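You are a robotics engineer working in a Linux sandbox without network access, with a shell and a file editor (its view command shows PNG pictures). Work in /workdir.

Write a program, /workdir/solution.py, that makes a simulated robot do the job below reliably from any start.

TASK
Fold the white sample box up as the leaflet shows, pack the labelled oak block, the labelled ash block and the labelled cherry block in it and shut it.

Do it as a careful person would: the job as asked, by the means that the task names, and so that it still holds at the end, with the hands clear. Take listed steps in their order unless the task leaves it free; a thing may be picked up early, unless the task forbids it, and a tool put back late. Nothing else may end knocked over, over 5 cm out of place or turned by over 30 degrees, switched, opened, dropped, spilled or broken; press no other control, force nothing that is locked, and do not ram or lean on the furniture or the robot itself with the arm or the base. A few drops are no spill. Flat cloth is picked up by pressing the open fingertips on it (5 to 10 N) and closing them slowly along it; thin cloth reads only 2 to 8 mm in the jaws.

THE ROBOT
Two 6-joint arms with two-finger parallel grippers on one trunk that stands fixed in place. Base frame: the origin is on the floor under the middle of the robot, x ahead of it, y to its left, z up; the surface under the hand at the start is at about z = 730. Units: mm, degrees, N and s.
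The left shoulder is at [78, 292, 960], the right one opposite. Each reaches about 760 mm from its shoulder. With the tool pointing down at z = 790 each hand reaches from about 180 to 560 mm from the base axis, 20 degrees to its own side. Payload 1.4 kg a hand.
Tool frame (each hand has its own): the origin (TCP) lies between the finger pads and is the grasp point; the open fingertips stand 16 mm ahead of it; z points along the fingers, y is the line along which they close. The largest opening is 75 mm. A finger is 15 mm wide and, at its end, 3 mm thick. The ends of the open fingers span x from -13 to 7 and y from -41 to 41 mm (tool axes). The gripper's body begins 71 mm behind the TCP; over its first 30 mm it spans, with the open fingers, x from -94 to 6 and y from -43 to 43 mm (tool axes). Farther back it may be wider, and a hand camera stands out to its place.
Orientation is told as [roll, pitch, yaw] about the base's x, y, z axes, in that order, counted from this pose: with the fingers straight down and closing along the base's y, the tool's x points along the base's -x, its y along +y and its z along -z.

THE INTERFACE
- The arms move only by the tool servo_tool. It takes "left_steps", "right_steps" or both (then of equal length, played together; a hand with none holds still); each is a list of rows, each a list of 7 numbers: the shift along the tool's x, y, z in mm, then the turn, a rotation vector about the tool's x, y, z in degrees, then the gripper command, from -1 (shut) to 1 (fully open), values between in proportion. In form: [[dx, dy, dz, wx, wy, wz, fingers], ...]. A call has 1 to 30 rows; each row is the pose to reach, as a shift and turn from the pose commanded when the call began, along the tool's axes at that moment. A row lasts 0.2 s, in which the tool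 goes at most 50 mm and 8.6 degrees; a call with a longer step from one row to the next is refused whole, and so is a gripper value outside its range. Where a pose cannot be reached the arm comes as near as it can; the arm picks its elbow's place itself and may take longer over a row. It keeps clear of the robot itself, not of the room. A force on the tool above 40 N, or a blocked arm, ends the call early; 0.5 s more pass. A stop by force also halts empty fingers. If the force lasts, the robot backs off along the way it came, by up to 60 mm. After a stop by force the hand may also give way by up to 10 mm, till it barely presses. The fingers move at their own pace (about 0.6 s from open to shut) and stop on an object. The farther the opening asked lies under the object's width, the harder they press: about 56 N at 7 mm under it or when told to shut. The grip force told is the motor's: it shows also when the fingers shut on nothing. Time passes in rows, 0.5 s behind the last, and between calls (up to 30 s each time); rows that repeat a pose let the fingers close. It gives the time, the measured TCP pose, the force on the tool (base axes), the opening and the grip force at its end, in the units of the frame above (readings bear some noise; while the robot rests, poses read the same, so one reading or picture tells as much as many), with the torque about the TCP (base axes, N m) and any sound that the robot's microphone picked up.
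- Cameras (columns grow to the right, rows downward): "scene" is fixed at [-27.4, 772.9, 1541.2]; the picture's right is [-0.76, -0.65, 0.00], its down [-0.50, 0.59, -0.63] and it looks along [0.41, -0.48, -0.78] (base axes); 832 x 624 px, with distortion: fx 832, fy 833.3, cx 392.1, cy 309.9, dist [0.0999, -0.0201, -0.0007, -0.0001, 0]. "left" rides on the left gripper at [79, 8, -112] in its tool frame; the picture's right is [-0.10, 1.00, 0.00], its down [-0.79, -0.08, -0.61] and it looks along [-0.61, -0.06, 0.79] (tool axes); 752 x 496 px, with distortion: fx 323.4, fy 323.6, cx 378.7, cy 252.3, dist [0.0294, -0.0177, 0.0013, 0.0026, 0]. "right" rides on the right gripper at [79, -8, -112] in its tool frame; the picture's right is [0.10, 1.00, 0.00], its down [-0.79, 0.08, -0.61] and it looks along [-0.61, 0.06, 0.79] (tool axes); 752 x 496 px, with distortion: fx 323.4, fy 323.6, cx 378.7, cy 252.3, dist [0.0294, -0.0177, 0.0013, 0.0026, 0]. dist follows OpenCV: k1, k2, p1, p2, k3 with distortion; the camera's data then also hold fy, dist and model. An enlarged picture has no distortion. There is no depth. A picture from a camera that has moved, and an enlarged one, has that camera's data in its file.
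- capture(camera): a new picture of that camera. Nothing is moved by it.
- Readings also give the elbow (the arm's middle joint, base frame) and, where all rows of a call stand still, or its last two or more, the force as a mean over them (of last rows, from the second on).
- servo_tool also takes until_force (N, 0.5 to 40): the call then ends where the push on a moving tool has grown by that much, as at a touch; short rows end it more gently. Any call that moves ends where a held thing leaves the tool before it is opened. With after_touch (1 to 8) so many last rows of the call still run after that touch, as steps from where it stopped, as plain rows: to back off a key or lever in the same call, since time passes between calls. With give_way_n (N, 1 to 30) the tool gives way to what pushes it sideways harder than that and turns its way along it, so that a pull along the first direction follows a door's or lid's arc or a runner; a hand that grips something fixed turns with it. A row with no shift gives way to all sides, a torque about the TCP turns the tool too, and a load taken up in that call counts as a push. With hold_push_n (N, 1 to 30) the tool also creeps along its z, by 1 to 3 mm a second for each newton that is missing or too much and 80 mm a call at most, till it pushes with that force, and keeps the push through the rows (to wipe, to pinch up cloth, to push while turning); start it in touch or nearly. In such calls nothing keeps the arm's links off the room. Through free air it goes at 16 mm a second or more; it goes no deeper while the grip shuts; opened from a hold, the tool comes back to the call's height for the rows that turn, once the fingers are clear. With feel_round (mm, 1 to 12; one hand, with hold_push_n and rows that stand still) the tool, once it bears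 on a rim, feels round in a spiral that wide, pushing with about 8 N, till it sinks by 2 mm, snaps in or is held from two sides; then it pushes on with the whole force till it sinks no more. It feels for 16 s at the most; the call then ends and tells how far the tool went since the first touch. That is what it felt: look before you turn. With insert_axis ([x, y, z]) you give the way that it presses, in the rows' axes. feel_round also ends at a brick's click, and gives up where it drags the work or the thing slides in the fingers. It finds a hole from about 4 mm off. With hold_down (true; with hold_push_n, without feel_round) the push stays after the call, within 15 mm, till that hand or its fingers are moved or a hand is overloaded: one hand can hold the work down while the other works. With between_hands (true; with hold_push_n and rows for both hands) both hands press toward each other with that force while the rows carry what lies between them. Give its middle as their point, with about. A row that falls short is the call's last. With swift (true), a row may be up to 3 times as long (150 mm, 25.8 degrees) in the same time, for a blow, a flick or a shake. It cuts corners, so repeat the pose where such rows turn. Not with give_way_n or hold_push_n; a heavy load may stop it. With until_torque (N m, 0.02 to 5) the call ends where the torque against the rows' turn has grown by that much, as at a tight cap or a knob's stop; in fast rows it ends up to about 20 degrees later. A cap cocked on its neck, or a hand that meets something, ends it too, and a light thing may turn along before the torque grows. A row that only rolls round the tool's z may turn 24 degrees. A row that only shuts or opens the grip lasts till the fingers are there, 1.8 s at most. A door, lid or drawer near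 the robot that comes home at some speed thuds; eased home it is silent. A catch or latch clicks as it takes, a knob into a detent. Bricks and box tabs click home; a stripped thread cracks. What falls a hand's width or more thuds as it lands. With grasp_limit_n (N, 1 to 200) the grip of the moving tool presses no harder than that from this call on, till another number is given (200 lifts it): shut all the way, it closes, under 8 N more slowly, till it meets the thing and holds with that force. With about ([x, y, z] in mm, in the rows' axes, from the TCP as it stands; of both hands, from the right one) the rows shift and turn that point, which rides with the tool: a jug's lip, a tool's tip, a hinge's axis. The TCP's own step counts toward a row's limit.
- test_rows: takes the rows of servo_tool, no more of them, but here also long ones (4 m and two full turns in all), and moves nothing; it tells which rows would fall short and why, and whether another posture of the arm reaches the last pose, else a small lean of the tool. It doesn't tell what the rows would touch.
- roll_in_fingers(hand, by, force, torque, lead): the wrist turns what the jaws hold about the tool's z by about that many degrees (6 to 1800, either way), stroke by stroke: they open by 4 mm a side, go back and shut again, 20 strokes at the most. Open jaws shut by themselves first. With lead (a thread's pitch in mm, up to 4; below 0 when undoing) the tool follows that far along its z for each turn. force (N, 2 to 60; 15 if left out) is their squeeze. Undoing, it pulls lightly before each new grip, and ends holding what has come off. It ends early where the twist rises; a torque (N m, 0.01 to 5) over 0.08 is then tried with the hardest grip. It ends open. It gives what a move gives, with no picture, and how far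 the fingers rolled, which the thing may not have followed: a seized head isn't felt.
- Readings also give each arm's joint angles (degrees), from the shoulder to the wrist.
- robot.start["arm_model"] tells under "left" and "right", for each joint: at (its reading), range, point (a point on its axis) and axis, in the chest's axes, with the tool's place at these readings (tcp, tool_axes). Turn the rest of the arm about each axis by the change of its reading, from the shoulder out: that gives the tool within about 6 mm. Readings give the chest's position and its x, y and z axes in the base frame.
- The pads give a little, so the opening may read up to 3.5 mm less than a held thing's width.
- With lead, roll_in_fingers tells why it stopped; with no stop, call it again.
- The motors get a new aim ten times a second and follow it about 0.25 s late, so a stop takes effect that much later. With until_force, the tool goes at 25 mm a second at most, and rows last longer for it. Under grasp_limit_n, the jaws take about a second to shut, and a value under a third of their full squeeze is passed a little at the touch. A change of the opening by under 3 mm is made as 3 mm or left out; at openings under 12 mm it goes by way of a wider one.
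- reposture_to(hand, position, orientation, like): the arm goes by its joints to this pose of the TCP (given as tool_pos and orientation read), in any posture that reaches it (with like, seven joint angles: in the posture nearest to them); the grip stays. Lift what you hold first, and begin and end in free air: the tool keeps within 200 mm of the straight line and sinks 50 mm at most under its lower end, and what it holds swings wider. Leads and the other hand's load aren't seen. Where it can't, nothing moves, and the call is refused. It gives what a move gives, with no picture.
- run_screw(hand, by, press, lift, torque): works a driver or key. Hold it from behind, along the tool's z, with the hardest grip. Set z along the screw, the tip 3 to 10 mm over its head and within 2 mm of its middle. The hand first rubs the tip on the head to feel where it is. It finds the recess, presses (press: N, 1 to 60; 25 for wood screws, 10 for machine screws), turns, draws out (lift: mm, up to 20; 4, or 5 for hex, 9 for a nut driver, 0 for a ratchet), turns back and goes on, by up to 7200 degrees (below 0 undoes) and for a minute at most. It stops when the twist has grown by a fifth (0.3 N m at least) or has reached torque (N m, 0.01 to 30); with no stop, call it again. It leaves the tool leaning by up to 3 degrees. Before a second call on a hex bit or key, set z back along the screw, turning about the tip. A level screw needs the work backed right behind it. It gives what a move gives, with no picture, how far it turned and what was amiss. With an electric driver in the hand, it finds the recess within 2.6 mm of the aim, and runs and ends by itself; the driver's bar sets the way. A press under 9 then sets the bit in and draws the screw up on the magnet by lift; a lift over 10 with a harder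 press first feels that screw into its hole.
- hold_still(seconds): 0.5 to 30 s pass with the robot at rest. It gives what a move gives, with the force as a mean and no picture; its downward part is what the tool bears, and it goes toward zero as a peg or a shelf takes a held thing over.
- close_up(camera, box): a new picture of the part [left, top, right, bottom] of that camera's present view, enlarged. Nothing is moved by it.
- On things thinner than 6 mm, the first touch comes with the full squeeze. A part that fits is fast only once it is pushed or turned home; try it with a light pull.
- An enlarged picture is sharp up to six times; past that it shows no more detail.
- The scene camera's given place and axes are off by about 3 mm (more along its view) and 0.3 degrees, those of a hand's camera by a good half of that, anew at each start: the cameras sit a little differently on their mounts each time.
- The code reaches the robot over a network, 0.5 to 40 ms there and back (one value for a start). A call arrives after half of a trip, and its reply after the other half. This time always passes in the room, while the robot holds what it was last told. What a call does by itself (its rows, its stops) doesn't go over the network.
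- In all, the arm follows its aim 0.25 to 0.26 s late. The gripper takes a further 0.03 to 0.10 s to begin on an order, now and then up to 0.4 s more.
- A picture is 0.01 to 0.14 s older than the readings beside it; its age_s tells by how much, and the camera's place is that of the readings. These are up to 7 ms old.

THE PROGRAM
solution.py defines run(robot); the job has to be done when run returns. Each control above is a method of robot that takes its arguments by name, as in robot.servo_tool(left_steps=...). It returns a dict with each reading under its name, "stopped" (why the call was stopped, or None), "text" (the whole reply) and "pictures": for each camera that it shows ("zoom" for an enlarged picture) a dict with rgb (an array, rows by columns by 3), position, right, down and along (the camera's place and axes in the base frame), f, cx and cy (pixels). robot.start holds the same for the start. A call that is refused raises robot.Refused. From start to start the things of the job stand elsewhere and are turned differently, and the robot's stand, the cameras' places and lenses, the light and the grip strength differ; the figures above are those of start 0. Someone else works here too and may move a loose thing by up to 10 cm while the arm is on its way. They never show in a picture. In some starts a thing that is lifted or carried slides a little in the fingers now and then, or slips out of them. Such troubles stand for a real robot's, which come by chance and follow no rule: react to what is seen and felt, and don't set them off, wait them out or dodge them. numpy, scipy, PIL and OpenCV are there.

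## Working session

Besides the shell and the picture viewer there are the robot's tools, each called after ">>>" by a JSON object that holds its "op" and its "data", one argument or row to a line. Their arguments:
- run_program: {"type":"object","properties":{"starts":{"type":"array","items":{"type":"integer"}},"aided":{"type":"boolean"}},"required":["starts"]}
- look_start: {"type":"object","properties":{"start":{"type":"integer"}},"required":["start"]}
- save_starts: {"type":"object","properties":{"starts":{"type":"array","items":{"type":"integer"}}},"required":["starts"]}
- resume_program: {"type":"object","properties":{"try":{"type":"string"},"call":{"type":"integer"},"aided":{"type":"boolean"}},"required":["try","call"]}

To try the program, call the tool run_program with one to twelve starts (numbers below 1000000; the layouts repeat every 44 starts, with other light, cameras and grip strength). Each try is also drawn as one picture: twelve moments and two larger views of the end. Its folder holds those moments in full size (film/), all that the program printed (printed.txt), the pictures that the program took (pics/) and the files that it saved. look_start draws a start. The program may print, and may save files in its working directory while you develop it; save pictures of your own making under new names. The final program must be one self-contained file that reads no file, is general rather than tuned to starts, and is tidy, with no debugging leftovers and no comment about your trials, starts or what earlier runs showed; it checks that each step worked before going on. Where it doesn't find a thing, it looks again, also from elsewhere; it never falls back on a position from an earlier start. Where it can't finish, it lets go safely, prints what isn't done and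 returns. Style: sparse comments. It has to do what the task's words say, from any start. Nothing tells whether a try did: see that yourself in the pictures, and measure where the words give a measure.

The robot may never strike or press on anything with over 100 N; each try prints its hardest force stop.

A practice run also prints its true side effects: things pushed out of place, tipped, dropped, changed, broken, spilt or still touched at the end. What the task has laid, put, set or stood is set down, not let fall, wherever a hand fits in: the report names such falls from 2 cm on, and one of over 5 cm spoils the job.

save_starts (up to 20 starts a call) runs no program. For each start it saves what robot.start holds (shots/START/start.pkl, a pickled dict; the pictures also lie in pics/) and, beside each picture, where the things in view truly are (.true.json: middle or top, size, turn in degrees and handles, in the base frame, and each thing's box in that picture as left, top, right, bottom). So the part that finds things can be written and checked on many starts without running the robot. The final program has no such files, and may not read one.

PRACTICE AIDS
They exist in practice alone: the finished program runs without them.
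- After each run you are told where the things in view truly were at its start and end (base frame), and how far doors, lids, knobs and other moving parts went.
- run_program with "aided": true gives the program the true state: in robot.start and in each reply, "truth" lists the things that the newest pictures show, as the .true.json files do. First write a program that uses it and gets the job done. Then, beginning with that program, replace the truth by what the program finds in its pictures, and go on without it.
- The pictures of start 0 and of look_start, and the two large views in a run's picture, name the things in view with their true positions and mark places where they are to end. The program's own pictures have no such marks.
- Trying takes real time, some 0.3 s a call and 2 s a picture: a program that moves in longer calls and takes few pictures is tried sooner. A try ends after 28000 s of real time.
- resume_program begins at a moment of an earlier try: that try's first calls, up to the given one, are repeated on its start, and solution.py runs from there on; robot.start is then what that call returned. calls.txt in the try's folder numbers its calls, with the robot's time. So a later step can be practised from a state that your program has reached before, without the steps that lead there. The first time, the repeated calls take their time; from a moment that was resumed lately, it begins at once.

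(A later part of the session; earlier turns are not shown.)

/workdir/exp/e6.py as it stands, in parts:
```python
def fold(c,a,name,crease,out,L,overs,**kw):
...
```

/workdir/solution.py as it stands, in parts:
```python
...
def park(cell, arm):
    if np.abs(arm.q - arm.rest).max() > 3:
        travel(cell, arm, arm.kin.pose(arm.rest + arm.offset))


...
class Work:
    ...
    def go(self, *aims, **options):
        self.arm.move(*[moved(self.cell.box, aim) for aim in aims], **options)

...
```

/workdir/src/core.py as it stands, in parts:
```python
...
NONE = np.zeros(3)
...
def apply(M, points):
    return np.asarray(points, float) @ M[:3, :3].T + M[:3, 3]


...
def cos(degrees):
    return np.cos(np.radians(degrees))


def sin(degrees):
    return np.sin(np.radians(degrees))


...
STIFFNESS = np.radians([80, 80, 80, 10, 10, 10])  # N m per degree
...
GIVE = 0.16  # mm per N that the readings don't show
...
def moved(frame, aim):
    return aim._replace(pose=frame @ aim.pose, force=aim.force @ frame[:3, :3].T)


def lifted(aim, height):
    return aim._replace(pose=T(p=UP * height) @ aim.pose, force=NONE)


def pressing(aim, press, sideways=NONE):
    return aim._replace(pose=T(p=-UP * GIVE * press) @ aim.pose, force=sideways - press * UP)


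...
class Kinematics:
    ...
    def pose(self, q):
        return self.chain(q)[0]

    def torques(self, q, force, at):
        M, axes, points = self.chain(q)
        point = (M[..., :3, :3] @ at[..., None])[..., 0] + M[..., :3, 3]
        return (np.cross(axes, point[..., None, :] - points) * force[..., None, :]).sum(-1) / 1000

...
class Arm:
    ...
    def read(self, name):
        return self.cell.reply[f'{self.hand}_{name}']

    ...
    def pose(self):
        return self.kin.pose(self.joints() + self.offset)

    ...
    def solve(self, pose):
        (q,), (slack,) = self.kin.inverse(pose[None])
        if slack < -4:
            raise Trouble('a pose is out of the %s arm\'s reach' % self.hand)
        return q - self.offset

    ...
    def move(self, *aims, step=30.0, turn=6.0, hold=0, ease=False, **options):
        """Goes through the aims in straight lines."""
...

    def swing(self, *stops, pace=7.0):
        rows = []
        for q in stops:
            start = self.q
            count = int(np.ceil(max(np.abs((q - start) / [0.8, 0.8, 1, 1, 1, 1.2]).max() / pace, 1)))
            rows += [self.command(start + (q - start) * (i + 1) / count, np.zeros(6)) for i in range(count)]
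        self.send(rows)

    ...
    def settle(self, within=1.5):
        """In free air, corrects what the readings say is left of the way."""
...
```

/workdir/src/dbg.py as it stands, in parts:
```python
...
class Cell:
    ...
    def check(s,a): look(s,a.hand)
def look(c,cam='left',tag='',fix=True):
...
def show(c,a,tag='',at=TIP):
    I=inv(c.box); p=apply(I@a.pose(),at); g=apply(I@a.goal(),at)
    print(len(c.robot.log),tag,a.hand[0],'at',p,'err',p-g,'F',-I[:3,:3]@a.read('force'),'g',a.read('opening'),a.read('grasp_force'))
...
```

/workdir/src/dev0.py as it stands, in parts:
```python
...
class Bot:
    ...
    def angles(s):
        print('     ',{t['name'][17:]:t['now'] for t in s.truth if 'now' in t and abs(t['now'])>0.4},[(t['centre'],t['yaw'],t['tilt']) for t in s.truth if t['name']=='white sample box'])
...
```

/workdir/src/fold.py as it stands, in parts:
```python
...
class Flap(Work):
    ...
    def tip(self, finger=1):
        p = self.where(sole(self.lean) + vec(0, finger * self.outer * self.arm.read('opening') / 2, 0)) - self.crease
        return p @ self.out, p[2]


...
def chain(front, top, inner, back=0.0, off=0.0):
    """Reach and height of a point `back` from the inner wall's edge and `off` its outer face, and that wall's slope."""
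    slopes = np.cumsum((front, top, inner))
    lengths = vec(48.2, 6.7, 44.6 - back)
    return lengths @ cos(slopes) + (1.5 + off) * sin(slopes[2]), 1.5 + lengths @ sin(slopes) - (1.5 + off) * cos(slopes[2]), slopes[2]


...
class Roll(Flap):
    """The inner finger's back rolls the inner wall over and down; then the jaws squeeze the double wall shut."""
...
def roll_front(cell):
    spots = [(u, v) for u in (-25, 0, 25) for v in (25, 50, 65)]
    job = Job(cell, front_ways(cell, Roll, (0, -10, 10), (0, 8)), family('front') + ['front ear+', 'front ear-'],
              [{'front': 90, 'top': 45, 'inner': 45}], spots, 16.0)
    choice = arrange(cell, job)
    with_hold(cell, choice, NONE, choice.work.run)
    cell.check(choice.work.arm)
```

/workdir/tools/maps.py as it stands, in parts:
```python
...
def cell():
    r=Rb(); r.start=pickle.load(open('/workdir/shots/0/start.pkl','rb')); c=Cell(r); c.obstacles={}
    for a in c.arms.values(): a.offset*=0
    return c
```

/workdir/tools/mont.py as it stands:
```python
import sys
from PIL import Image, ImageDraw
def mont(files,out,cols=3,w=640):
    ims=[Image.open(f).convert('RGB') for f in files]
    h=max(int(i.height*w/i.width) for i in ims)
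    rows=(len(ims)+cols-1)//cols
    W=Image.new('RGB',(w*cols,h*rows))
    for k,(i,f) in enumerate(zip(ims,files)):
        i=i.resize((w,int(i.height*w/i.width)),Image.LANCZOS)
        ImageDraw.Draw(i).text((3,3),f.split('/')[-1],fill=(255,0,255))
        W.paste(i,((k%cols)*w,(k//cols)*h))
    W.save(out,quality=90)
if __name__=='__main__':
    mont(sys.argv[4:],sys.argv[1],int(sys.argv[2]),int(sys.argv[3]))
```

```bash
cd /workdir && cat src/fold.py src/dbg.py exp/e16.py
```

```text
# ---------------------------------------------------------------- folding

class Flap(Work):
    """Jaws across a crease whose flap lies on the table, the outer pad on the flap."""

    def __init__(self, cell, arm, crease, out, length, shift, flip, lean, tilt=0):
        super().__init__(cell, arm)
        self.tilt = tilt
        self.out, self.length, self.lean, self.radius = vec(*out, 0), length, lean, length - 16
        self.axis = np.cross(UP, self.out)
        self.crease = vec(*crease, 0) + shift * self.axis
        self.R = leaning(np.degrees(np.arctan2(out[1], out[0])) + 90 * flip, lean)
        self.outer = np.sign(self.out @ self.R[:, 1])
        self.cost = abs(lean) / 3 + abs(shift) / 25

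    def aim(self, reach, height, tilt, width, push=0.0, lift=0.0, finger=1):
        """The outer (or inner) fingertip `reach` beyond the crease, the tool leaning outward by `tilt`."""
        at = sole(self.lean) + vec(0, finger * self.outer * width / 2, 0)
        pose = placed(self.crease + self.out * reach + UP * height, rv(self.axis * tilt) @ self.R, at)
        return Aim(pose, UP * lift - self.out * push, at, width)

    def tip(self, finger=1):
        p = self.where(sole(self.lean) + vec(0, finger * self.outer * self.arm.read('opening') / 2, 0)) - self.crease
        return p @ self.out, p[2]


class Pinch(Flap):
    """Squeezes the flap's edge against the inner finger's foothold and tips it up, so that it stays ajar."""
    PRESS, SQUEEZE, WIDTH, ANGLE = 20.0, 13.0, 68.0, 25.0

    def straddle(self, inset, tilt, width, press=0.0, opening=None):
        aim = self.aim(-inset, CARD, -tilt, width, finger=-1)
        return pressing(aim._replace(opening=width if opening is None else opening), press)

    def outline(self):
        inset, wide = self.WIDTH - self.length, self.WIDTH + 7
        return [self.straddle(inset, -4, wide, self.PRESS), self.straddle(inset, 18, self.WIDTH, self.PRESS),
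                lifted(self.straddle(inset, 0, wide), 30)]

    def run(self, level):
        """Gives the width at which the jaws held: the inner finger slips till it bears enough of the press."""
        L, press, inset, wide = self.length, self.PRESS, self.WIDTH - self.length, self.WIDTH + 7
        self.come(self.outline()[-1])
        self.stand(self.straddle(inset, level, wide), press)
        print('   stand', np.round(self.tip(), 1), np.round(self.tip(-1), 1))  #D
        self.go(self.straddle(inset, level, self.WIDTH + 1, press, 0), hold=5, grasp_limit_n=self.SQUEEZE)
        held, tilt, inset = self.arm.read('opening'), level, -self.tip(-1)[0]
        print('   shut', round(level, 1), held, self.arm.read('grasp_force'), np.round(self.tip(), 1), np.round(self.tip(-1), 1))  #D
        if held > L - 8 and self.arm.read('grasp_force') > 5:
            aims, back = [], max(held - L, 0)
            for rise in np.linspace(0, self.ANGLE * L / (L + back), 10):
                width = back * cos(rise) + np.sqrt(min(L, held) ** 2 - (back * sin(rise)) ** 2)
                tilt = rise - np.degrees(3.2 / held)
                aims.append(self.straddle(inset, tilt, width, press, 0))
            self.go(*aims)
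            print('   top', self.arm.read('opening'), self.arm.read('grasp_force'), np.round(self.tip(), 1)); look(self.cell, self.arm.hand, fix=False)  #D
        self.go(self.straddle(inset + 1, tilt, wide, 6), lifted(self.straddle(inset + 1, tilt, wide), 6),
                lifted(self.straddle(inset - 4, 0, wide), 30))
        return held


class FrontPinch(Pinch):
    """The inner finger has to stand on the narrow wall top, or two creases share the bend and both spring back."""
    WIDTH, ANGLE = 53.0, 30.0


class Hook(Flap):
    """Hooks a flap that stands ajar and bends it far enough for it to spring back upright."""

    def behind(self, angle, moment=0.0):
        r = self.radius
        return self.aim(r * cos(angle) + 1.5 * sin(angle), 1.5 + r * sin(angle) - 1.5 * cos(angle), 5, 30,
                        moment / r * sin(angle), moment / r * cos(angle))

    def strain(self, spots):
        return (22 - self.tilt) / 4 + np.abs((spots - self.crease) @ self.axis) / 25

    def edge(self, angle, below, push=0.0, gap=0.0):
        L = self.length
        return self.aim(L * cos(angle) + below * sin(self.tilt) + gap, L * sin(angle) - below, self.tilt, 60, push)

    def outline(self):
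        return [lifted(self.edge(0, 0, gap=9), 55), self.edge(0, 0, gap=9), self.behind(90, 200), self.behind(150, 200)]

    def run(self, ajar, over, moment):
        L, push = self.length, 9 - self.tilt / 9
        below = min(L * sin(ajar), 8)
        start = self.edge(ajar, below, gap=9)
        press = 3.0 * (below < 8)
        self.stand(start, press)
        self.go(pressing(self.edge(ajar, below, 0), press, -2 * self.out), step=4)
        angles = ajar + np.linspace(0, 1, 8) ** 1.5 * max(55 - ajar, 0)
        aims = [self.edge(a, below + 0.1 * (a - ajar), min(push, 1.2 * moment / L / sin(a))) for a in angles]
        self.go(aims[0]._replace(force=aims[0].force - press * UP), *aims[1:],
                *[self.behind(a, moment) for a in np.linspace(70, over, 10)])
        print('   over', np.round(self.tip(), 1), pushes(self.cell, self.arm, self.behind(over).at)); look(self.cell, self.arm.hand, fix=False)  #D
        self.go(*[self.behind(a, m) for a, m in zip(np.linspace(over, 65, 5)[1:], moment * vec(0.5, 0.2, 0, 0))],
                self.aim(26, self.radius, 5, 30), self.aim(26, 75, 5, 30), step=15)


def chain(front, top, inner, back=0.0, off=0.0):
    """Reach and height of a point `back` from the inner wall's edge and `off` its outer face, and that wall's slope."""
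    slopes = np.cumsum((front, top, inner))
    lengths = vec(48.2, 6.7, 44.6 - back)
    return lengths @ cos(slopes) + (1.5 + off) * sin(slopes[2]), 1.5 + lengths @ sin(slopes) - (1.5 + off) * cos(slopes[2]), slopes[2]


class Raise(Flap):
    """Gets a slanted finger under the inner wall's edge and curls the front wall up with it."""

    def curled(self, front, push=0.0):
        top, inner = 0.4 * front, max(0.35 * front, self.cell.angles['inner'])
        reach, height, slope = chain(front, top, inner, np.interp(front, (0, 15, 40), (5, 8, 16)))
        tilt = np.interp(slope, (30, 100), (self.tilt, 5))
        return self.aim(reach, height, tilt, 40, push * max(sin(slope), 0.8 * (slope < 90)), push * cos(slope))

    def strain(self, spots):
        return (45 - self.tilt) / 4 + np.abs((spots - self.crease) @ self.axis) / 25

    def outline(self):
        start = self.aim(self.length + 9, 0, self.tilt, 40)
        return [lifted(start, 40), start] + [self.curled(front, 2.5) for front in (30, 60, 100)]

    def run(self):
        self.stand(self.aim(self.length + 9, 0, self.tilt, 40), 3)
        self.go(self.aim(self.length - 3, 0, self.tilt, 40, 4, -2), step=4)
        print('   edge', np.round(self.tip(), 1))  #D
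        for part in ((4, 8, 14, 22, 30), (40, 50, 60), (70, 80, 90, 100)):
            self.go(*[self.curled(front, 2.5) for front in part], step=12)
            print('   at', part[-1], np.round(self.tip(), 1)); look(self.cell, self.arm.hand, fix=False)  #D
        self.go(*[self.curled(front) for front in (85, 70, 55, 40)], lifted(self.curled(30), 50), step=15)


class Roll(Flap):
    """The inner finger's back rolls the inner wall over and down; then the jaws squeeze the double wall shut."""

    def behind(self, angles, width, off=0.0, push=0.0):
        reach, height, slope = chain(*angles, 15, off)
        aim = self.aim(reach + 2.5 * max(sin(slope), -1), height, self.tilt, width, push * sin(slope), push * cos(slope), finger=-1)
        return aim

    def rest(self):
        return vec(*(self.cell.angles[name] for name in ('front', 'top', 'inner')))

    def squeeze(self, width, height, press=0.0):
        return pressing(self.aim(1.5 + (width - 10) / 4, height, self.tilt, width), press)

    def outline(self):
        return [lifted(self.behind(self.rest(), 50, 14), 40), self.behind((90, 45, 45), 50, 0, 5), self.squeeze(30, 14)]

    def run(self):
        rest, half = self.rest(), vec(90, 45, 45)
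        self.go(self.behind(rest, 50, 14), step=15)
        self.go(*[self.behind(rest + (half - rest) * share, 50, 0, 4) for share in (0, 0.25, 0.5, 0.75, 1)], step=12)
        print('   half', np.round(self.tip(-1), 1)); look(self.cell, self.arm.hand, fix=False)  #D
        self.go(*[self.behind((90, a, a), width, 0, 5) for a, width in ((52, 48), (60, 40), (68, 34))], step=6)
        print('   down', np.round(self.tip(-1), 1)); look(self.cell, self.arm.hand, fix=False)  #D
        self.go(self.squeeze(26, 24, 3), self.squeeze(18, 19, 3), self.squeeze(10, 15, 3)._replace(opening=0.0), step=3, hold=4, grasp_limit_n=25)
        print('   shut', np.round(self.tip(-1), 1), self.arm.read('opening'), self.arm.read('grasp_force')); look(self.cell, self.arm.hand, fix=False)  #D
        self.go(self.squeeze(10, 15)._replace(opening=26.0), hold=1)
        self.go(lifted(self.squeeze(10, 15), 90)._replace(opening=26.0), step=15)


class Ear(Work):
    """Shut fingertips push an ear round the end of its side wall."""
    RADIUS, PUSH = 44.0, 3.0

    def __init__(self, cell, arm, name, heading, lean):
        super().__init__(cell, arm)
        self.name, self.R, self.cost = name, leaning(heading, lean), abs(lean) / 4
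        self.point = np.sign(PANELS[name][3][0] + (0,)) * (139.0, 83.2 + self.RADIUS, 0)

    def aim(self, angle, push=0.0):
        side = PANELS[self.name][0]
        upright = np.interp(angle, (-10, 15, 70, 125), (self.cell.angles[side], 84, 84, 62))
        frame = panel_frames({side: upright, self.name: angle})[self.name]
        ahead, at = unit(frame[:3, 2] * (1, 1, 0)), vec(-7, 0, -3)
        half = 14.5 * abs(ahead @ self.R[:, 0]) + 5 * abs(ahead @ self.R[:, 1])
        return Aim(placed(apply(frame, self.point) - half * ahead, self.R, at), ahead * push, at, 0.0)

    def strain(self, spots):
        return np.linalg.norm(spots - self.point, axis=1) / 40

    def outline(self):
        start = self.cell.angles[self.name] - 28
        return [lifted(self.aim(start), 45)] + [self.aim(a) for a in np.linspace(start, 145, 4)]

    def run(self, over):
        start = self.cell.angles[self.name] - 28
        self.go(lifted(self.aim(start), 28), ease=True)
        self.arm.settle()
        self.go(self.aim(start), *[self.aim(a, self.PUSH) for a in np.linspace(start + 25, over, 14)], hold=1, step=12)
        show(self.cell, self.arm, 'ear', self.aim(0).at); look(self.cell, self.arm.hand, fix=False)  #D
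        self.go(*[self.aim(a) for a in np.linspace(over, 55, 6)[1:]], lifted(self.aim(55), 40), step=15)


BASE_SPOTS = [(u, v) for u in (-25, 0, 25) for v in (-45, 0, 45)]
LID_SPOTS = [(u, v) for u in (-35, 0, 35) for v in (160, 200)]
# name: the crease's middle, the way out, the flap's width, the room along it, the crease's moment (N mm), footholds
FLAPS = {'side+': ((96.5, 0), (1, 0), 47.0, 60, 190, BASE_SPOTS),
         'side-': ((-96.5, 0), (-1, 0), 47.0, 60, 190, BASE_SPOTS),
         'wing+': ((92.2, 230), (1, 0), 39.5, 30, 170, LID_SPOTS),
         'wing-': ((-92.2, 230), (-1, 0), 39.5, 30, 170, LID_SPOTS),
         'tuck': ((0, 297.2), (0, 1), 39.1, 50, 200, LID_SPOTS)}


def family(name):
    return [name] + [kin for child in CREASES if PANELS[child][0] == name for kin in family(child)]


def with_hold(cell, choice, sideways, action):
    """Runs the action while the other hand holds the box down."""
    holder = Work(cell, cell.other(choice.work.arm))
    choice.work.come(choice.work.outline()[0])
    holder.arm.opening = choice.hold.opening
    travel(cell, holder.arm, cell.box @ lifted(choice.hold, 25).pose)
    holder.stand(choice.hold, -choice.hold.force[2], sideways)
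    choice.work.arm.brace = holder.arm, moved(cell.box, pressing(choice.hold, -choice.hold.force[2], sideways))
    try:
        action()
    finally:
        choice.work.arm.brace = None
    holder.step_off(choice.hold, 30)


def fold_flap(cell, name, over):
    crease, out, length, span, moment, spots = FLAPS[name]

    def ways(kind, leans, tilts=(0,)):
        return [kind(cell, arm, crease, out, length, shift, flip, lean, tilt) for arm in cell.arms.values()
                for shift in np.linspace(-span, span, 5) for flip in (1, -1) for lean in leans for tilt in tilts]
    hooking = Job(cell, ways(Hook, (0, -10, 10), (8, 22)), family(name), [{name: a} for a in (60, 100, 150)], spots)
    level = -4.0
    for _ in range(4):
        if cell.angles[name] > 62:
            return
        if cell.angles[name] < 3.5:
            pinching = Job(cell, ways(Pinch, (0,)), family(name))
            pinch = arrange(cell, Both(pinching, hooking)).work
            level += np.clip((62 - pinch.run(level)) / 6, -1.2, 1.5)
            cell.check(pinch.arm)
        if cell.angles[name] >= 3.5:
            choice = arrange(cell, hooking, 3.0)
            with_hold(cell, choice, NONE, lambda: choice.work.run(cell.angles[name], over, moment))
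            cell.check(choice.work.arm)


class Both:
    """A job that is to be done where the next one has room too."""

    def __init__(self, first, second):
        self.first, self.second = first, second

    def rate(self, box):
        choice = self.first.rate(box)
        return choice if choice.score < -10 else choice._replace(score=min(choice.score, self.second.rate(box).score))


def fold_ear(cell, name, over=150):
    works = [Ear(cell, arm, name, heading, lean) for arm in cell.arms.values() for heading in range(-180, 180, 20) for lean in (0, 15)]
    job = Job(cell, works, [name], [{name: a} for a in (0, 60, 100, 150)],
              BASE_SPOTS + [(-60, -165), (0, -165), (60, -165), (-40, 170), (40, 170)])
    choice = arrange(cell, job)
    with_hold(cell, choice, NONE, lambda: choice.work.run(over))
    cell.check(choice.work.arm)


def front_ways(cell, kind, leans, tilts, crease=-86.5, length=99.5):
    return [kind(cell, arm, (0, crease), (0, -1), length, shift, flip, lean, tilt) for arm in cell.arms.values()
            for shift in (-15, 0, 15) for flip in (1, -1) for lean in leans for tilt in tilts]


def raise_front(cell):
    spots, moving = [(u, v) for u in (-25, 0, 25) for v in (0, 25, 50)], family('front')
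    sweep = [{'front': a, 'top': 0.4 * a, 'inner': 0.35 * a} for a in (30, 60, 90)]
    level = -4.6
    for _ in range(4):
        if cell.angles['front'] > 35:
            return
        raising = Job(cell, front_ways(cell, Raise, (0, -10, 10), (30, 45)), moving, sweep, spots, 14.0)
        if chain(cell.angles['front'], cell.angles['top'], cell.angles['inner'])[1] < 3.5:
            pinching = Job(cell, front_ways(cell, FrontPinch, (0,), (0,), -141.4, 44.6), moving)
            pinch = arrange(cell, Both(pinching, raising)).work
            level += np.clip((47 - pinch.run(level)) / 6, -1.2, 1.5)
            cell.check(pinch.arm)
        if chain(cell.angles['front'], cell.angles['top'], cell.angles['inner'])[1] >= 3.5:
            choice = arrange(cell, raising, 3.0)
            with_hold(cell, choice, NONE, choice.work.run)
            cell.check(choice.work.arm)


def roll_front(cell):
    spots = [(u, v) for u in (-25, 0, 25) for v in (25, 50, 65)]
    job = Job(cell, front_ways(cell, Roll, (0, -10, 10), (0, 8)), family('front') + ['front ear+', 'front ear-'],
              [{'front': 90, 'top': 45, 'inner': 45}], spots, 16.0)
    choice = arrange(cell, job)
    with_hold(cell, choice, NONE, choice.work.run)
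    cell.check(choice.work.arm)

# ---------------------------------------------------------------- dev harness
import pickle, glob, os
np.set_printoptions(suppress=True,linewidth=170,precision=1)
OFF={'left':np.array([0.36,-0.28,0.77,-1.22,0.29,0.64]),'right':np.array([-1.17,1.29,-0.38,1.31,-1.01,2.7])}
NAMES={'front wall':'front','wall top':'top','inner wall':'inner','back wall':'back','lid':'lid','lid flap':'tuck'}
for w,t in(('left','-'),('right','+')): NAMES.update({w+' side':'side'+t,w+' front ear':'front ear'+t,w+' back ear':'back ear'+t,w+' lid wing':'wing'+t})
class Spy:
    def __init__(s,robot):
        s.r=robot; s.start=robot.start; s.Refused=robot.Refused; s.log=[]; s.truth={}; s.cell=None; s.note(s.start)
    def note(s,r):
        for t in r.get('truth') or []: s.truth[t['name'].replace('white sample box ','')]=t
    def __getattr__(s,name):
        def call(**kw):
            r=getattr(s.r,name)(**kw); s.note(r)
            d={k:v for k,v in r.items() if k not in('pictures','text')}; d['kind']=name+' '+kw.get('camera','')
            d['arms']={h:{k:np.copy(v) for k,v in vars(a).items() if k in('offset','bias','lag','opening','sent','q','side','torque','force','adrift')} for h,a in s.cell.arms.items()}
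            d['box']=s.cell.box.copy(); d['angles']=dict(s.cell.angles); s.log.append(d)
            extra=[k for k in r if not k.startswith(('left_','right_','chest','time','text','pictures','stopped','truth','stops','left joints','right joints','taken'))]
            if r.get('stopped') or extra: print('  !!',len(s.log),r.get('stopped'),{k:r[k] for k in extra})
            return r
        return call
class Cell:
    def __init__(s,robot,resume=None):
        s.robot=robot; robot.cell=s; s.reply=robot.start; s.box=flat_pose(336.2,246,-6.5); s.angles={n:0. for n in CREASES}; s.table_edge=150; s.obstacles={'leaflet':(flat_pose(555,285,-4)@T(rv([0,38,0])),vec(0,-200,-20),vec(200,200,330)),'board':(flat_pose(441,-117,71),vec(-70,-125,-9),vec(70,125,30))}
        if resume:
            L=pickle.load(open(f'/workdir/runs/{resume[0]}/log.pkl','rb')); k=resume[1]-1
            robot.start=pickle.load(open('/workdir/shots/0/start.pkl','rb')); robot.log=L[:k+1]
            s.reply=[d for d in robot.log if 'left_joint angles' in d][-1]
        s.arms={h:Arm(s,h) for h in('left','right')}
        for h,a in s.arms.items(): a.offset=OFF[h].copy()
        if resume:
            d=L[min(k+1,len(L)-1)]; s.box=d['box']; s.angles=dict(d['angles'])
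            for h,a in s.arms.items():
                for n,v in L[k]['arms'][h].items(): setattr(a,n,v if v.ndim else v.item())
    def other(s,a): return s.arms['left' if a.hand=='right' else 'right']
    def card(s): return apply(s.box,card_points(s.angles))
    def check(s,a): look(s,a.hand)
def look(c,cam='left',tag='',fix=True):
    if cam=='scene': c.robot.capture(camera='scene')
    elif isinstance(cam,str): c.robot.capture(camera=cam)
    else:
        P,half=cam; k=c.robot.start['pictures']['scene']; d=apply(c.box,P)-k['position']; z=d@k['along']
        x=k['f']*(d@k['right'])/z+k['cx']; y=k['f']*(d@k['down'])/z+k['cy']; h=k['f']*half/z
        c.robot.close_up(camera='scene',box=[int(max(0,x-h*4/3)),int(max(0,y-h)),int(min(832,x+h*4/3)),int(min(624,y+h))])
    now={t['name'].replace('white sample box ',''):t for t in c.robot.log[-1].get('truth') or []}; b=now.get('white sample box')
    short=lambda n:n.replace('right ','+').replace('left ','-').replace(' wall','').replace('lid wing','wing').replace('front ear','fe').replace('back ear','be')
    print(len(c.robot.log),tag,' '.join(f"{short(n)}={t['now']:.0f}" for n,t in now.items() if 'now' in t and abs(t['now'])>0.4),(b['centre'],b['yaw'],b['tilt']) if b else '')
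    c.angles.update({short(n) if 0 else NAMES[n]:t['now'] for n,t in now.items() if n in NAMES})
    if b and fix: c.box=flat_pose(*b['centre'][:2],b['yaw'])
def show(c,a,tag='',at=TIP):
    I=inv(c.box); p=apply(I@a.pose(),at); g=apply(I@a.goal(),at)
    print(len(c.robot.log),tag,a.hand[0],'at',p,'err',p-g,'F',-I[:3,:3]@a.read('force'),'g',a.read('opening'),a.read('grasp_force'))
def tell(c,ch):
    w,h=ch.work,ch.hold; print('score',round(ch.score),type(w).__name__,w.arm.hand,getattr(w,'crease',''),getattr(w,'tilt',''),w.R[:,0].round(1),*(('hold',apply(h.pose,h.at),h.pose[:3,2],h.force[2].round()) if h else ()))
def pushes(c,a,at=TIP):
    q=a.joints(); d=a.kin.inverse(a.sent[None])[0][0]-q-a.bias; J=np.array([a.kin.torques(q,e,at) for e in np.eye(3)]).T
    return c.box[:3,:3].T@np.linalg.lstsq(J/(STIFFNESS*FRICTION)[:,None],d/FRICTION,rcond=None)[0]
RESUME=None
def run(robot):
    spy=Spy(robot)
    c=Cell(spy,RESUME)
    try: main(c)
    except Trouble as e: print('TROUBLE',e); look(c,'scene')
    finally: pickle.dump(spy.log,open('log.pkl','wb'))
RESUME=('033_start0',165)
def main(c):
    for name in ('front ear+','front ear-'): fold_ear(c,name)
    raise_front(c)
    roll_front(c)
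    for a in c.arms.values(): park(c,a)
    look(c,((0,-30,20),170))
```

>>> {"op": "resume_program", "data": {
  "try": "033_start0",
  "call": 165,
  "aided": true
}}

```text
start 0: the program ran to its end; ended at 562 s after 113 calls; force stops 0; side effects: none; picture: runs/035_start0/film.png
truly, at the start (base frame, mm): white sample box middle [336.0, 246.0, 731.0], turned -7.0 degrees; labelled oak block middle [517.0, -143.0, 751.0], turned 71.0 degrees; white sample box inside top [336.0, 248.0, 733.0], turned -7.0 degrees; labelled ash block middle [441.0, -117.0, 751.0], turned 71.0 degrees; labelled cherry block middle [366.0, -90.0, 751.0], turned 71.0 degrees; order board middle [441.0, -117.0, 736.0], turned 71.0 degrees; white sample box inner wall middle [317.0, 82.0, 731.0], turned to 0.0 degrees (shut 90.0, open 0.0); white sample box front wall middle [324.0, 136.0, 731.0], turned to -0.0 degrees (shut 90.0, open 0.0); white sample box wall top middle [320.0, 109.0, 731.0], turned to -0.0 degrees (shut 90.0, open 0.0); white sample box left front ear middle [204.0, 148.0, 731.0], turned to -0.0 degrees (shut 90.0, open 0.0); white sample box left side middle [216.0, 260.0, 731.0], turned to 0.0 degrees (shut 90.0, open 0.0); white sample box right front ear middle [443.0, 121.0, 731.0], turned to -0.0 degrees (shut 90.0, open 0.0); white sample box right side middle [456.0, 232.0, 731.0], turned to 0.0 degrees (shut 90.0, open 0.0); white sample box back wall middle [349.0, 356.0, 731.0], turned to -0.0 degrees (shut 90.0, open 0.0); white sample box left back ear middle [229.0, 369.0, 731.0], turned to 0.0 degrees (shut 90.0, open 0.0); white sample box right back ear middle [469.0, 342.0, 731.0], turned to 0.0 degrees (shut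 90.0, open 0.0)
truly, at the end (base frame, mm): white sample box middle [345.0, 199.0, 732.0], turned -9.0 degrees; labelled oak block middle [517.0, -143.0, 751.0], turned 71.0 degrees; white sample box inside top [345.0, 201.0, 733.0], turned -9.0 degrees; labelled ash block middle [441.0, -117.0, 751.0], turned 71.0 degrees; labelled cherry block middle [366.0, -90.0, 751.0], turned 71.0 degrees; white sample box left back ear middle [273.0, 301.0, 766.0], turned to 78.4 degrees (shut 90.0, open 0.0); white sample box right back ear middle [445.0, 271.0, 766.0], turned to 82.0 degrees (shut 90.0, open 0.0); white sample box lid middle [380.0, 413.0, 732.0], turned to -0.0 degrees (shut 90.0, open 0.0); white sample box back wall middle [363.0, 309.0, 732.0], turned to 0.0 degrees (shut 90.0, open 0.0); white sample box left lid wing middle [271.0, 434.0, 732.0], turned to 0.1 degrees (shut 90.0, open 0.0); white sample box left side middle [236.0, 217.0, 752.0], turned to 56.3 degrees (shut 90.0, open 0.0); white sample box lid flap middle [396.0, 513.0, 732.0], turned to 0.0 degrees (shut 90.0, open 0.0); white sample box right lid wing middle [490.0, 398.0, 732.0], turned to 0.1 degrees (shut 90.0, open 0.0); white sample box right side middle [453.0, 182.0, 752.0], turned to 56.3 degrees (shut 90.0, open 0.0); white sample box inner wall middle [326.0, 83.0, 803.0], turned to 8.5 degrees (shut 90.0, open 0.0); white sample box left front ear middle [246.0, 128.0, 768.0], turned to 84.0 degrees (shut 90.0, open 0.0)
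truly, parts that move: white sample box inner wall turns from 90 (shut) to 0 (open) degrees: 0 at the start, 0 to 23.5 on the way, 8.5 at the end; white sample box front wall turns from 90 (shut) to 0 (open) degrees: -0 at the start, -0.6 to 112.5 on the way, 62.8 at the end; white sample box wall top turns from 90 (shut) to 0 (open) degrees: -0 at the start, -0.9 to 16.2 on the way, 3.1 at the end; white sample box left front ear turns from 90 (shut) to 0 (open) degrees: -0 at the start, -0.7 to 161.7 on the way, 84 at the end; white sample box left side turns from 90 (shut) to 0 (open) degrees: 0 at the start, 0 to 71.7 on the way, 56.3 at the end; white sample box right front ear turns from 90 (shut) to 0 (open) degrees: -0 at the start, -0.9 to 169.5 on the way, 88.3 at the end; white sample box right side turns from 90 (shut) to 0 (open) degrees: 0 at the start, 0 to 89.4 on the way, 56.3 at the end; white sample box back wall turns from 90 (shut) to 0 (open) degrees: -0 at the start, -0 to 0.4 on the way, 0 at the end

   carry left 6.4 2.4
210  +be=82 +side=71 +fe=88 -be=78 -side=64 -fe=83 ([345.0, 200.0, 732.0], -9.0, 0)
score 10 FrontPinch right [   0.  -141.4    0. ] 0 [1. 0. 0.]
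   stand [59.3 -7.6] [-0.2 -5.1]
   shut -4.6 45.2 14.9 [46.5 -6.1] [ 1.3 -3.9]
   top 43.2 12.9 [39.8 15.4]
218  inner=24 wall top=5 +be=82 +side=71 +fe=88 -fe=87 -side=64 -be=78 ([344.0, 199.0, 732.0], -9.0, 0)
220  inner=6 wall top=-0 +be=82 +side=71 +fe=88 -fe=83 -be=78 ([345.0, 199.0, 732.0], -9.0, 0)
score 10 Raise right [-15.  -86.5   0. ] 30 [1.  0.  0.2] hold [25. 50.  3.] [ 0.1 -0.2 -1. ] -14.0
   edge [96.3  3. ]
   at 30 [42.7 71. ]
233  +be=82 +side=71 wall top=1 inner=8 -fe=83 +fe=88 -be=78 -side=64 ([345.0, 199.0, 731.0], -9.0, 0)
   at 60 [-0.7 83.8]
235  +be=82 +side=71 -fe=83 -be=78 +fe=88 wall top=1 inner=8 -side=64 ([345.0, 199.0, 731.0], -9.0, 0)
   at 100 [-37.3  49.7]
237  +be=82 -fe=83 +side=71 -side=64 +fe=88 -be=78 wall top=1 inner=8 ([345.0, 199.0, 731.0], -9.0, 0)
240  +be=82 +side=71 -be=78 inner=8 wall top=1 -fe=83 +fe=88 -side=64 ([345.0, 199.0, 732.0], -9.0, 0)
score 9 Raise right [  0.  -86.5   0. ] 45 [1.  0.  0.2] hold [25. 50.  3.] [ 0.1 -0.2 -1. ] -14.0
   edge [89.4  1.3]
   at 30 [60.9 59.7]
252  inner=15 wall top=8 +be=82 front=34 +side=71 +fe=88 -be=78 -fe=83 -side=64 ([345.0, 199.0, 731.0], -9.0, 0)
   at 60 [16.8 81.7]
254  inner=15 wall top=8 +be=82 front=67 +side=71 +fe=88 -fe=83 -be=78 -side=64 ([345.0, 199.0, 731.0], -9.0, 0)
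   at 100 [-29.9  70.4]
256  inner=19 wall top=13 +be=82 front=100 +side=69 +fe=128 -fe=117 -be=78 -side=64 ([345.0, 199.0, 731.0], -9.0, 0)
259  +be=82 inner=8 +side=68 wall top=1 -be=78 front=49 +fe=88 -fe=83 -side=63 ([345.0, 199.0, 732.0], -9.0, 0)
score 27 Roll right [  0.  -86.5   0. ] 8 [-1.  0.  0.] hold [-25.  50.   3.] [ 0.  0. -1.] -16.0
   half [-28.  64.]
267  wall top=13 inner=19 front=104 -be=78 -side=62 +fe=140 -fe=130 +be=82 +side=67 ([345.0, 199.0, 731.0], -9.0, 0)
   down [-25.6  54.1]
269  wall top=16 inner=19 front=109 -be=78 -side=61 +fe=152 -fe=145 +be=82 +side=64 ([345.0, 199.0, 731.0], -9.0, 0)
   shut [-17.5  46.5] 0.0 43.2
271  wall top=4 inner=8 front=111 -be=78 +fe=148 -side=59 -fe=147 +be=82 +side=59 ([345.0, 199.0, 731.0], -9.0, 0)
275  inner=8 -be=78 wall top=3 front=63 -side=56 +be=82 +fe=88 -fe=84 +side=56 ([345.0, 199.0, 732.0], -9.0, 0)
  !! 278 None {'2.34 times; it has an f, cx and cy of its own': ''}
278  -be=78 +be=82 -side=56 +side=56 inner=8 -fe=84 ([345.0, 199.0, 732.0], -9.0, 0)
```

```bash
cd /workdir && tools/pr.sh; cat tools/pr.sh tools/last.sh tools/mk.sh
```

```text
   searched 5 21 (array([360., 200.]), 9)
   carry left 2.3 55.5
175  +be=82 +side=71 +fe=-1 -be=79 -side=60 ([360.0, 198.0, 732.0], 9.0, 0)
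score 21 Ear left   [-0.5  0.8 -0.3] hold [ -60. -165.    3.] [ 0.  0. -1.] -18.0
183 ear l at [106.6 -45.4  54.9] err [15.5  3.6  4.9] F [ 4.2 -0.3 -0.2] g 0.0 15.5
184  +fe=170 +side=56 inner=0 -fe=-1 front=-1 +be=82 -side=60 ([360.0, 198.0, 732.0], 9.0, 0)
187  +fe=88 -fe=-1 front=-0 +side=56 -side=60 +be=82 -be=79 ([360.0, 198.0, 732.0], 9.0, 0)
score 14 Ear right   [-0.2 -1.  -0.3] hold [-40. 170.   3.] [ 0.  0. -1.] -18.0
196 ear r at [-95.7 -42.2  53.5] err [-8.2  9.2  3.5] F [ 6.2 11.   0.3] g 0.0 43.5
197  -fe=162 -side=64 -be=79 +be=82 ([360.0, 198.0, 732.0], 9.0, 0)
200  -fe=83 -be=79 +be=82 -side=64 ([360.0, 198.0, 732.0], 9.0, 0)
   searched 26 10 (array([345., 200.]), -9)
   carry left 6.4 2.4
210  +be=82 +side=71 +fe=88 -be=78 -side=64 -fe=83 ([345.0, 200.0, 732.0], -9.0, 0)
score 10 FrontPinch right [   0.  -141.4    0. ] 0 [1. 0. 0.]
   stand [59.3 -7.6] [-0.2 -5.1]
   shut -4.6 45.2 14.9 [46.5 -6.1] [ 1.3 -3.9]
   top 43.2 12.9 [39.8 15.4]
218  inner=24 wall top=5 +be=82 +side=71 +fe=88 -fe=87 -side=64 -be=78 ([344.0, 199.0, 732.0], -9.0, 0)
220  inner=6 wall top=-0 +be=82 +side=71 +fe=88 -fe=83 -be=78 ([345.0, 199.0, 732.0], -9.0, 0)
score 10 Raise right [-15.  -86.5   0. ] 30 [1.  0.  0.2] hold [25. 50.  #!/bin/bash
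# printed.txt of the newest run, without the part that the tool's reply showed
f=$(ls -d runs/* | tail -1)/printed.txt; n=$(wc -c <$f); [ $n -gt 2000 ] && head -c $((n-1950)) $f
#!/bin/bash
# last.sh cols width [sed selection] : montage of the newest run's pictures
d=${RUN:-$(ls -d runs/* | tail -1)}; rm -f view/a.jpg
python3 tools/mont.py view/a.jpg $1 $2 $(ls $d/pics/*.png | grep -v /000_ | sort -V | sed -n "${3:-p}")
#!/bin/bash
cat src/core.py src/model.py src/plan.py src/place.py src/fold.py src/dbg.py "$@" > solution.py; python3 -m py_compile solution.py
```

```bash
cd /workdir && ls runs/035_start0/pics | tail -30; tools/last.sh 4 480
```

```text
262_right.json
262_right.png
264_right.json
264_right.png
278_right.json
278_right.png
280_right.json
280_right.png
282_right.json
282_right.png
285_right.json
285_right.png
298_right.json
298_right.png
300_right.json
300_right.png
302_right.json
302_right.png
305_right.json
305_right.png
314_right.json
314_right.png
316_right.json
316_right.png
318_right.json
318_right.png
322_right.json
322_right.png
325_zoom.json
325_zoom.png
```

View /workdir/view/a.jpg

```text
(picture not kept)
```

```bash
cd /workdir
python3 - <<'E'
import re
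s=open('src/core.py').read()
s=s.replace('''    def swing(self''','''    def follow(self, aims, limit=8.0, gain=0.7, **options):
        """Goes from aim to aim against a load, adding what force it takes to stay on the way."""
        extra = NONE
        for aim in aims:
            self.move(aim._replace(force=aim.force + extra), **options)
            levers = self.kin.torques(self.q, np.eye(3), aim.at)
            give = levers / STIFFNESS @ levers.T * np.radians(1000) + GIVE * np.eye(3)
            extra = extra + gain * np.linalg.solve(give, apply(aim.pose, aim.at) - apply(self.pose(), aim.at))
            extra = extra * min(1, limit / np.linalg.norm(extra))
            show(self.cell, self, 'follow %s' % (extra @ self.cell.box[:3, :3]), aim.at)  #D

    def swing(self''')
open('src/core.py','w').write(s)
s=open('src/fold.py').read()
a=s.index('class Roll'); b=s.index('class Ear')
s=s[:a]+'''class Roll(Flap):
    """The inner fingertip takes the inner wall over and down by its edge; then the jaws squeeze the double wall shut."""
    BITE = 11.0

    def behind(self, front, bend, off=0.0, load=1.0):
        edge = chain(front, bend / 2, bend / 2)
        slope = max(edge[2], 95)
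        reach, height = edge[0] - self.BITE * cos(slope) + (2 * max(sin(slope), 0) + off), edge[1] - self.BITE * sin(slope)
        push = load * min(2 + bend / 13, 6 + bend / 50)
        return self.aim(reach, height, self.tilt, min(50, np.interp(bend, (90, 130), (12, 4)) - min(reach, -38 * (bend < 90))),
                        push * sin(slope), push * cos(slope), finger=-1)

    def rest(self):
        return self.cell.angles['front'], self.cell.angles['top'] + self.cell.angles['inner']

    def squeeze(self, width, height, press=0.0):
        return pressing(self.aim(1.5, height, self.tilt, width), press)

    def outline(self):
        return [lifted(self.behind(*self.rest(), 14, 0), 30), self.behind(88, 90), self.squeeze(30, 14)]

    def run(self):
        front, bend = self.rest()
        self.go(self.behind(front, bend, 14, 0), step=15, ease=True)
        self.arm.settle()
        bends = np.linspace(bend, 150, 15)
        fronts = np.interp(bends, (bend, max(bend + 20, 40), 150), (front, 88, 89))
        aims = [moved(self.cell.box, self.behind(a, b)) for a, b in zip(fronts, bends)]
        self.arm.follow(aims, step=8)
        look(self.cell, self.arm.hand, fix=False)  #D
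        self.go(self.squeeze(18, 17, 2), self.squeeze(10, 15, 2)._replace(opening=0.0), step=3, hold=4, grasp_limit_n=25)
        print('   shut', np.round(self.tip(-1), 1), self.arm.read('opening'), self.arm.read('grasp_force')); look(self.cell, self.arm.hand, fix=False)  #D
        self.go(self.squeeze(10, 15)._replace(opening=26.0), hold=1)
        self.go(lifted(self.squeeze(10, 15), 90)._replace(opening=26.0), step=15)


'''+s[b:]
open('src/fold.py','w').write(s)
s=open('src/core.py').read()
s=s.replace('''aim.at)  #D

    def swing''','''aim.at); self.cell.spy(self)  #D

    def swing''')
open('src/core.py','w').write(s)
s=open('src/dbg.py').read()
s=s.replace("    def check(s,a)","    def spy(s,a):\n        s.n=getattr(s,'n',0)+1\n        if s.n%2==0: look(s,a.hand,fix=False)\n    def check(s,a)")
open('src/dbg.py','w').write(s)
E
cat > exp/e17.py <<'E'
RESUME=('035_start0',259)
def main(c):
    roll_front(c)
    for a in c.arms.values(): park(c,a)
    look(c,((0,-30,20),170))
E
cat tools/fake.py
cat > tools/dry.sh <<'E'
#!/bin/bash
# dry run of the built solution.py with a fake robot (resume state is loaded from the log)
python3 tools/fake.py "$@"
E

```

```text
# dry run of solution.py with an ideal robot (no contact): python3 tools/fake.py [start]
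import sys,pickle,numpy as np,time
G={}; exec(open('/workdir/solution.py').read(),G)
st=pickle.load(open(f'/workdir/shots/{sys.argv[1] if len(sys.argv)>1 else 0}/start.pkl','rb'))
class R:
    Refused=RuntimeError
    def __init__(s):
        s.start=st; s.r={k:v for k,v in st.items() if k not in('pictures','arm_model')}; s.n=0; s.r['stopped']=None
        s.kin={h:G['Kinematics'](st['arm_model'][h],np.array([0,0,960.])) for h in('left','right')}
        s.M={h:s.kin[h].pose(np.array(st[h+'_joint angles'])[G['JOINTS']]) for h in s.kin}
    def servo_tool(s,**kw):
        s.n+=1
        for h in s.kin:
            rows=kw.get(h+'_steps')
            if rows:
                r=rows[-1]; s.M[h]=s.M[h]@G['T'](G['rv'](r[3:6]),r[:3]); q=s.kin[h].inverse(s.M[h][None])[0][0]
                q=s.cell.arms[h].q if hasattr(s,'cell') else q; s.r[h+'_joint angles']=list(np.insert(q,2,0)); s.r[h+'_opening']=(r[6]+1)*37.5; n=len(rows)
        s.r['time']+=0.5+0.2*n
        return dict(s.r)
    def __getattr__(s,n): return lambda **kw: {**s.r,'pictures':{}}
C=G['Cell']; i0=C.__init__
def init(c,*a,**k): i0(c,*a,**k); R.cell=c
C.__init__=init
def wrap_(cls,f):
    r=G[cls].run
    def run(w,*a): x=r(w,*a); f(w); return x
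    G[cls].run=run
def nm(w): return ([n for n,f in G['FLAPS'].items() if np.allclose(f[1],w.out[:2]) and abs(f[2]-w.length)<.01]+['inner'])[0]
wrap_('Raise',lambda w:w.cell.angles.update(front=50.,top=20.,inner=20.)); wrap_('Roll',lambda w:w.cell.angles.update({n:90. for n in('front','top','inner','side+','side-','front ear+','front ear-')})); wrap_('Pinch',lambda w:w.cell.angles.update({nm(w):6.})); wrap_('Hook',lambda w:w.cell.angles.update({nm(w):70.}))
wrap_('Ear',lambda w:w.cell.angles.update({w.name:75.}))
import os; os.chdir('/tmp'); t=time.time(); r=R(); G['RESUME']=None; G['run'](r); print('calls',r.n,'time',round(r.r['time']),'cpu',round(time.time()-t,1))
```

```bash
cd /workdir && tools/mk.sh exp/e17.py && sed -i 's/s.r\[.stopped.\]=None/s.r["stopped"]=None; s.r["text"]=""/; s/G\[.RESUME.\]=None; //' tools/fake.py && python3 tools/fake.py 2>&1 | tail -8
```

```text
286   
287 follow [ 0. -0. -0.] r at [ -0.  -62.3  23.5] err [0. 0. 0.] F [-0.2 -0.2 -0.8] g 28.190277640540664 0.0
288   
   shut [-3.5 15.4] 0.0 0.0
290   
294   
297   
calls 27 time 46 cpu 0.6
```

>>> {"op": "resume_program", "data": {
  "try": "035_start0",
  "call": 259,
  "aided": true
}}

```text
start 0: the program ran to its end; ended at 573 s after 38 calls; force stops 0; side effects: none; picture: runs/036_start0/film.png
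truly, at the start (base frame, mm): white sample box middle [336.0, 246.0, 731.0], turned -7.0 degrees; labelled oak block middle [517.0, -143.0, 751.0], turned 71.0 degrees; white sample box inside top [336.0, 248.0, 733.0], turned -7.0 degrees; labelled ash block middle [441.0, -117.0, 751.0], turned 71.0 degrees; labelled cherry block middle [366.0, -90.0, 751.0], turned 71.0 degrees; order board middle [441.0, -117.0, 736.0], turned 71.0 degrees; white sample box inner wall middle [317.0, 82.0, 731.0], turned to 0.0 degrees (shut 90.0, open 0.0); white sample box front wall middle [324.0, 136.0, 731.0], turned to -0.0 degrees (shut 90.0, open 0.0); white sample box wall top middle [320.0, 109.0, 731.0], turned to -0.0 degrees (shut 90.0, open 0.0); white sample box left front ear middle [204.0, 148.0, 731.0], turned to -0.0 degrees (shut 90.0, open 0.0); white sample box left side middle [216.0, 260.0, 731.0], turned to 0.0 degrees (shut 90.0, open 0.0); white sample box right front ear middle [443.0, 121.0, 731.0], turned to -0.0 degrees (shut 90.0, open 0.0); white sample box right side middle [456.0, 232.0, 731.0], turned to 0.0 degrees (shut 90.0, open 0.0); white sample box back wall middle [349.0, 356.0, 731.0], turned to -0.0 degrees (shut 90.0, open 0.0); white sample box left back ear middle [229.0, 369.0, 731.0], turned to 0.0 degrees (shut 90.0, open 0.0); white sample box right back ear middle [469.0, 342.0, 731.0], turned to 0.0 degrees (shut 90.0, open 0.0)
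truly, at the end (base frame, mm): white sample box middle [345.0, 200.0, 732.0], turned -9.0 degrees; labelled oak block middle [517.0, -143.0, 751.0], turned 71.0 degrees; white sample box inside top [345.0, 201.0, 733.0], turned -9.0 degrees; labelled ash block middle [441.0, -117.0, 751.0], turned 71.0 degrees; labelled cherry block middle [366.0, -90.0, 751.0], turned 71.0 degrees; white sample box left back ear middle [272.0, 301.0, 766.0], turned to 78.4 degrees (shut 90.0, open 0.0); white sample box right back ear middle [446.0, 271.0, 766.0], turned to 82.0 degrees (shut 90.0, open 0.0); white sample box lid middle [380.0, 413.0, 731.0], turned to -0.0 degrees (shut 90.0, open 0.0); white sample box back wall middle [363.0, 309.0, 732.0], turned to 0.0 degrees (shut 90.0, open 0.0); white sample box left lid wing middle [271.0, 434.0, 732.0], turned to 0.1 degrees (shut 90.0, open 0.0); white sample box left side middle [236.0, 217.0, 752.0], turned to 56.0 degrees (shut 90.0, open 0.0); white sample box lid flap middle [396.0, 513.0, 732.0], turned to 0.0 degrees (shut 90.0, open 0.0); white sample box right lid wing middle [490.0, 398.0, 732.0], turned to 0.1 degrees (shut 90.0, open 0.0); white sample box inner wall middle [331.0, 117.0, 794.0], turned to 8.6 degrees (shut 90.0, open 0.0); white sample box right side middle [454.0, 182.0, 751.0], turned to 55.5 degrees (shut 90.0, open 0.0); white sample box left front ear middle [247.0, 135.0, 768.0], turned to 97.8 degrees (shut 90.0, open 0.0)
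truly, parts that move: white sample box inner wall turns from 90 (shut) to 0 (open) degrees: 0 at the start, 0 to 23.5 on the way, 8.6 at the end; white sample box front wall turns from 90 (shut) to 0 (open) degrees: -0 at the start, -0.6 to 114.2 on the way, 64.8 at the end; white sample box wall top turns from 90 (shut) to 0 (open) degrees: -0 at the start, -0.9 to 133.6 on the way, 68.6 at the end; white sample box left front ear turns from 90 (shut) to 0 (open) degrees: -0 at the start, -0.7 to 170.8 on the way, 97.8 at the end; white sample box left side turns from 90 (shut) to 0 (open) degrees: 0 at the start, 0 to 64.3 on the way, 56 at the end; white sample box right front ear turns from 90 (shut) to 0 (open) degrees: -0 at the start, -0.9 to 170.7 on the way, 98.1 at the end; white sample box right side turns from 90 (shut) to 0 (open) degrees: 0 at the start, 0 to 89.4 on the way, 55.5 at the end; white sample box back wall turns from 90 (shut) to 0 (open) degrees: -0 at the start, -0 to 0.4 on the way, 0 at the end
 49.4 0.1
270 follow [-0.7 -2.3  0.4] r at [ -0.1 -73.1  80.7] err [-0.1 -4.7 -2.8] F [ 2.8  7.5 -0.8] g 49.4 0.0
271  inner=12 wall top=5 -be=78 front=94 +fe=101 +be=82 -side=63 -fe=99 +side=68 ([345.0, 200.0, 731.0], -9.0, 0)
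272 follow [-0.7 -1.7  0.4] r at [ -0.9 -68.7  77. ] err [-0.9 -5.8 -2.4] F [ 3.1  8.3 -2.8] g 49.4 0.0
273 follow [-0.7 -1.   0.7] r at [ -2.  -67.2  69. ] err [-2.  -9.  -5.6] F [ 4.  10.1 -2.8] g 49.4 0.1
274  inner=15 wall top=9 front=99 -be=78 +fe=118 -fe=111 +be=82 -side=63 +side=67 ([345.0, 200.0, 731.0], -9.0, 0)
275 follow [-0.6 -0.2  1. ] r at [ -1.5 -64.   63.7] err [-1.5 -9.7 -5.5] F [ 2.6  4.  -7.5] g 49.4 0.2
276 follow [-0.6  0.6  0.9] r at [ -1.3 -59.6  60.5] err [-1.3 -8.  -2.7] F [ 3.3 11.5 -5.6] g 49.4 0.0
277  wall top=12 inner=16 front=107 -be=78 +fe=149 -side=62 +be=82 -fe=140 +side=66 ([345.0, 200.0, 731.0], -9.0, 0)
278 follow [-0.5  1.8 -0.1] r at [ -1.4 -57.8  58.6] err [-1.4 -8.1  1.6] F [ 1.   5.7 -7.6] g 49.4 0.1
279 follow [-0.4  3.  -1.6] r at [ -2.3 -55.8  55.1] err [-2.3 -6.6  4.5] F [  5.   10.5 -10.1] g 46.6 0.0
280  wall top=17 inner=20 front=110 -be=78 +fe=152 -side=61 -fe=148 +be=82 +side=63 ([345.0, 200.0, 731.0], -9.0, 0)
281 follow [-0.1  3.2 -2.2] r at [ -2.4 -50.5  47. ] err [-2.4 -0.6  2.6] F [ -0.5  -1.1 -11.4] g 43.6 1.1
282 follow [ 0.1  3.6 -3.3] r at [ -2.1 -51.1  44.1] err [-2.1  0.5  5.7] F [ -0.7  -0.9 -10. ] g 40.9 1.3
283  wall top=49 inner=18 front=112 -be=78 +fe=153 -fe=153 -side=59 +be=82 +side=59 ([345.0, 200.0, 731.0], -9.0, 0)
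284 follow [ 0.2  3.2 -2.8] r at [ -1.4 -52.2  31.3] err [-1.4  2.1 -1.4] F [ -0.1  -3.2 -10.4] g 35.6 2.2
285 follow [ 0.3  3.  -2.9] r at [ -0.6 -54.5  29.8] err [-0.6  3.5  2. ] F [-0.6 -6.8 -9.4] g 33.1 2.8
286  wall top=90 front=114 inner=16 -be=78 +fe=171 -side=56 -fe=171 +be=82 +side=56 ([345.0, 200.0, 731.0], -9.0, 0)
287 follow [ 0.4  3.3 -3.9] r at [ -0.2 -61.4  28.4] err [-0.2  0.9  4.8] F [ -3.7 -12.5  -7. ] g 28.1 3.0
288  wall top=110 front=108 inner=14 -be=78 +fe=170 -side=56 -fe=170 +be=82 +side=56 ([345.0, 200.0, 731.0], -9.0, 0)
   shut [-16.  31.] 14.2 21.9
290  wall top=134 front=95 inner=8 -be=78 +fe=166 -side=56 -fe=166 +be=82 +side=56 ([345.0, 200.0, 731.0], -9.0, 0)
294  inner=9 -be=78 wall top=69 front=65 +be=82 -side=56 +fe=98 -fe=98 +side=56 ([345.0, 200.0, 732.0], -9.0, 0)
  !! 297 None {'2.34 times; it has an f, cx and cy of its own': ''}
297  -be=78 +be=82 -side=56 inner=9 +side=56 -fe=98 ([345.0, 200.0, 732.0], -9.0, 0)
```

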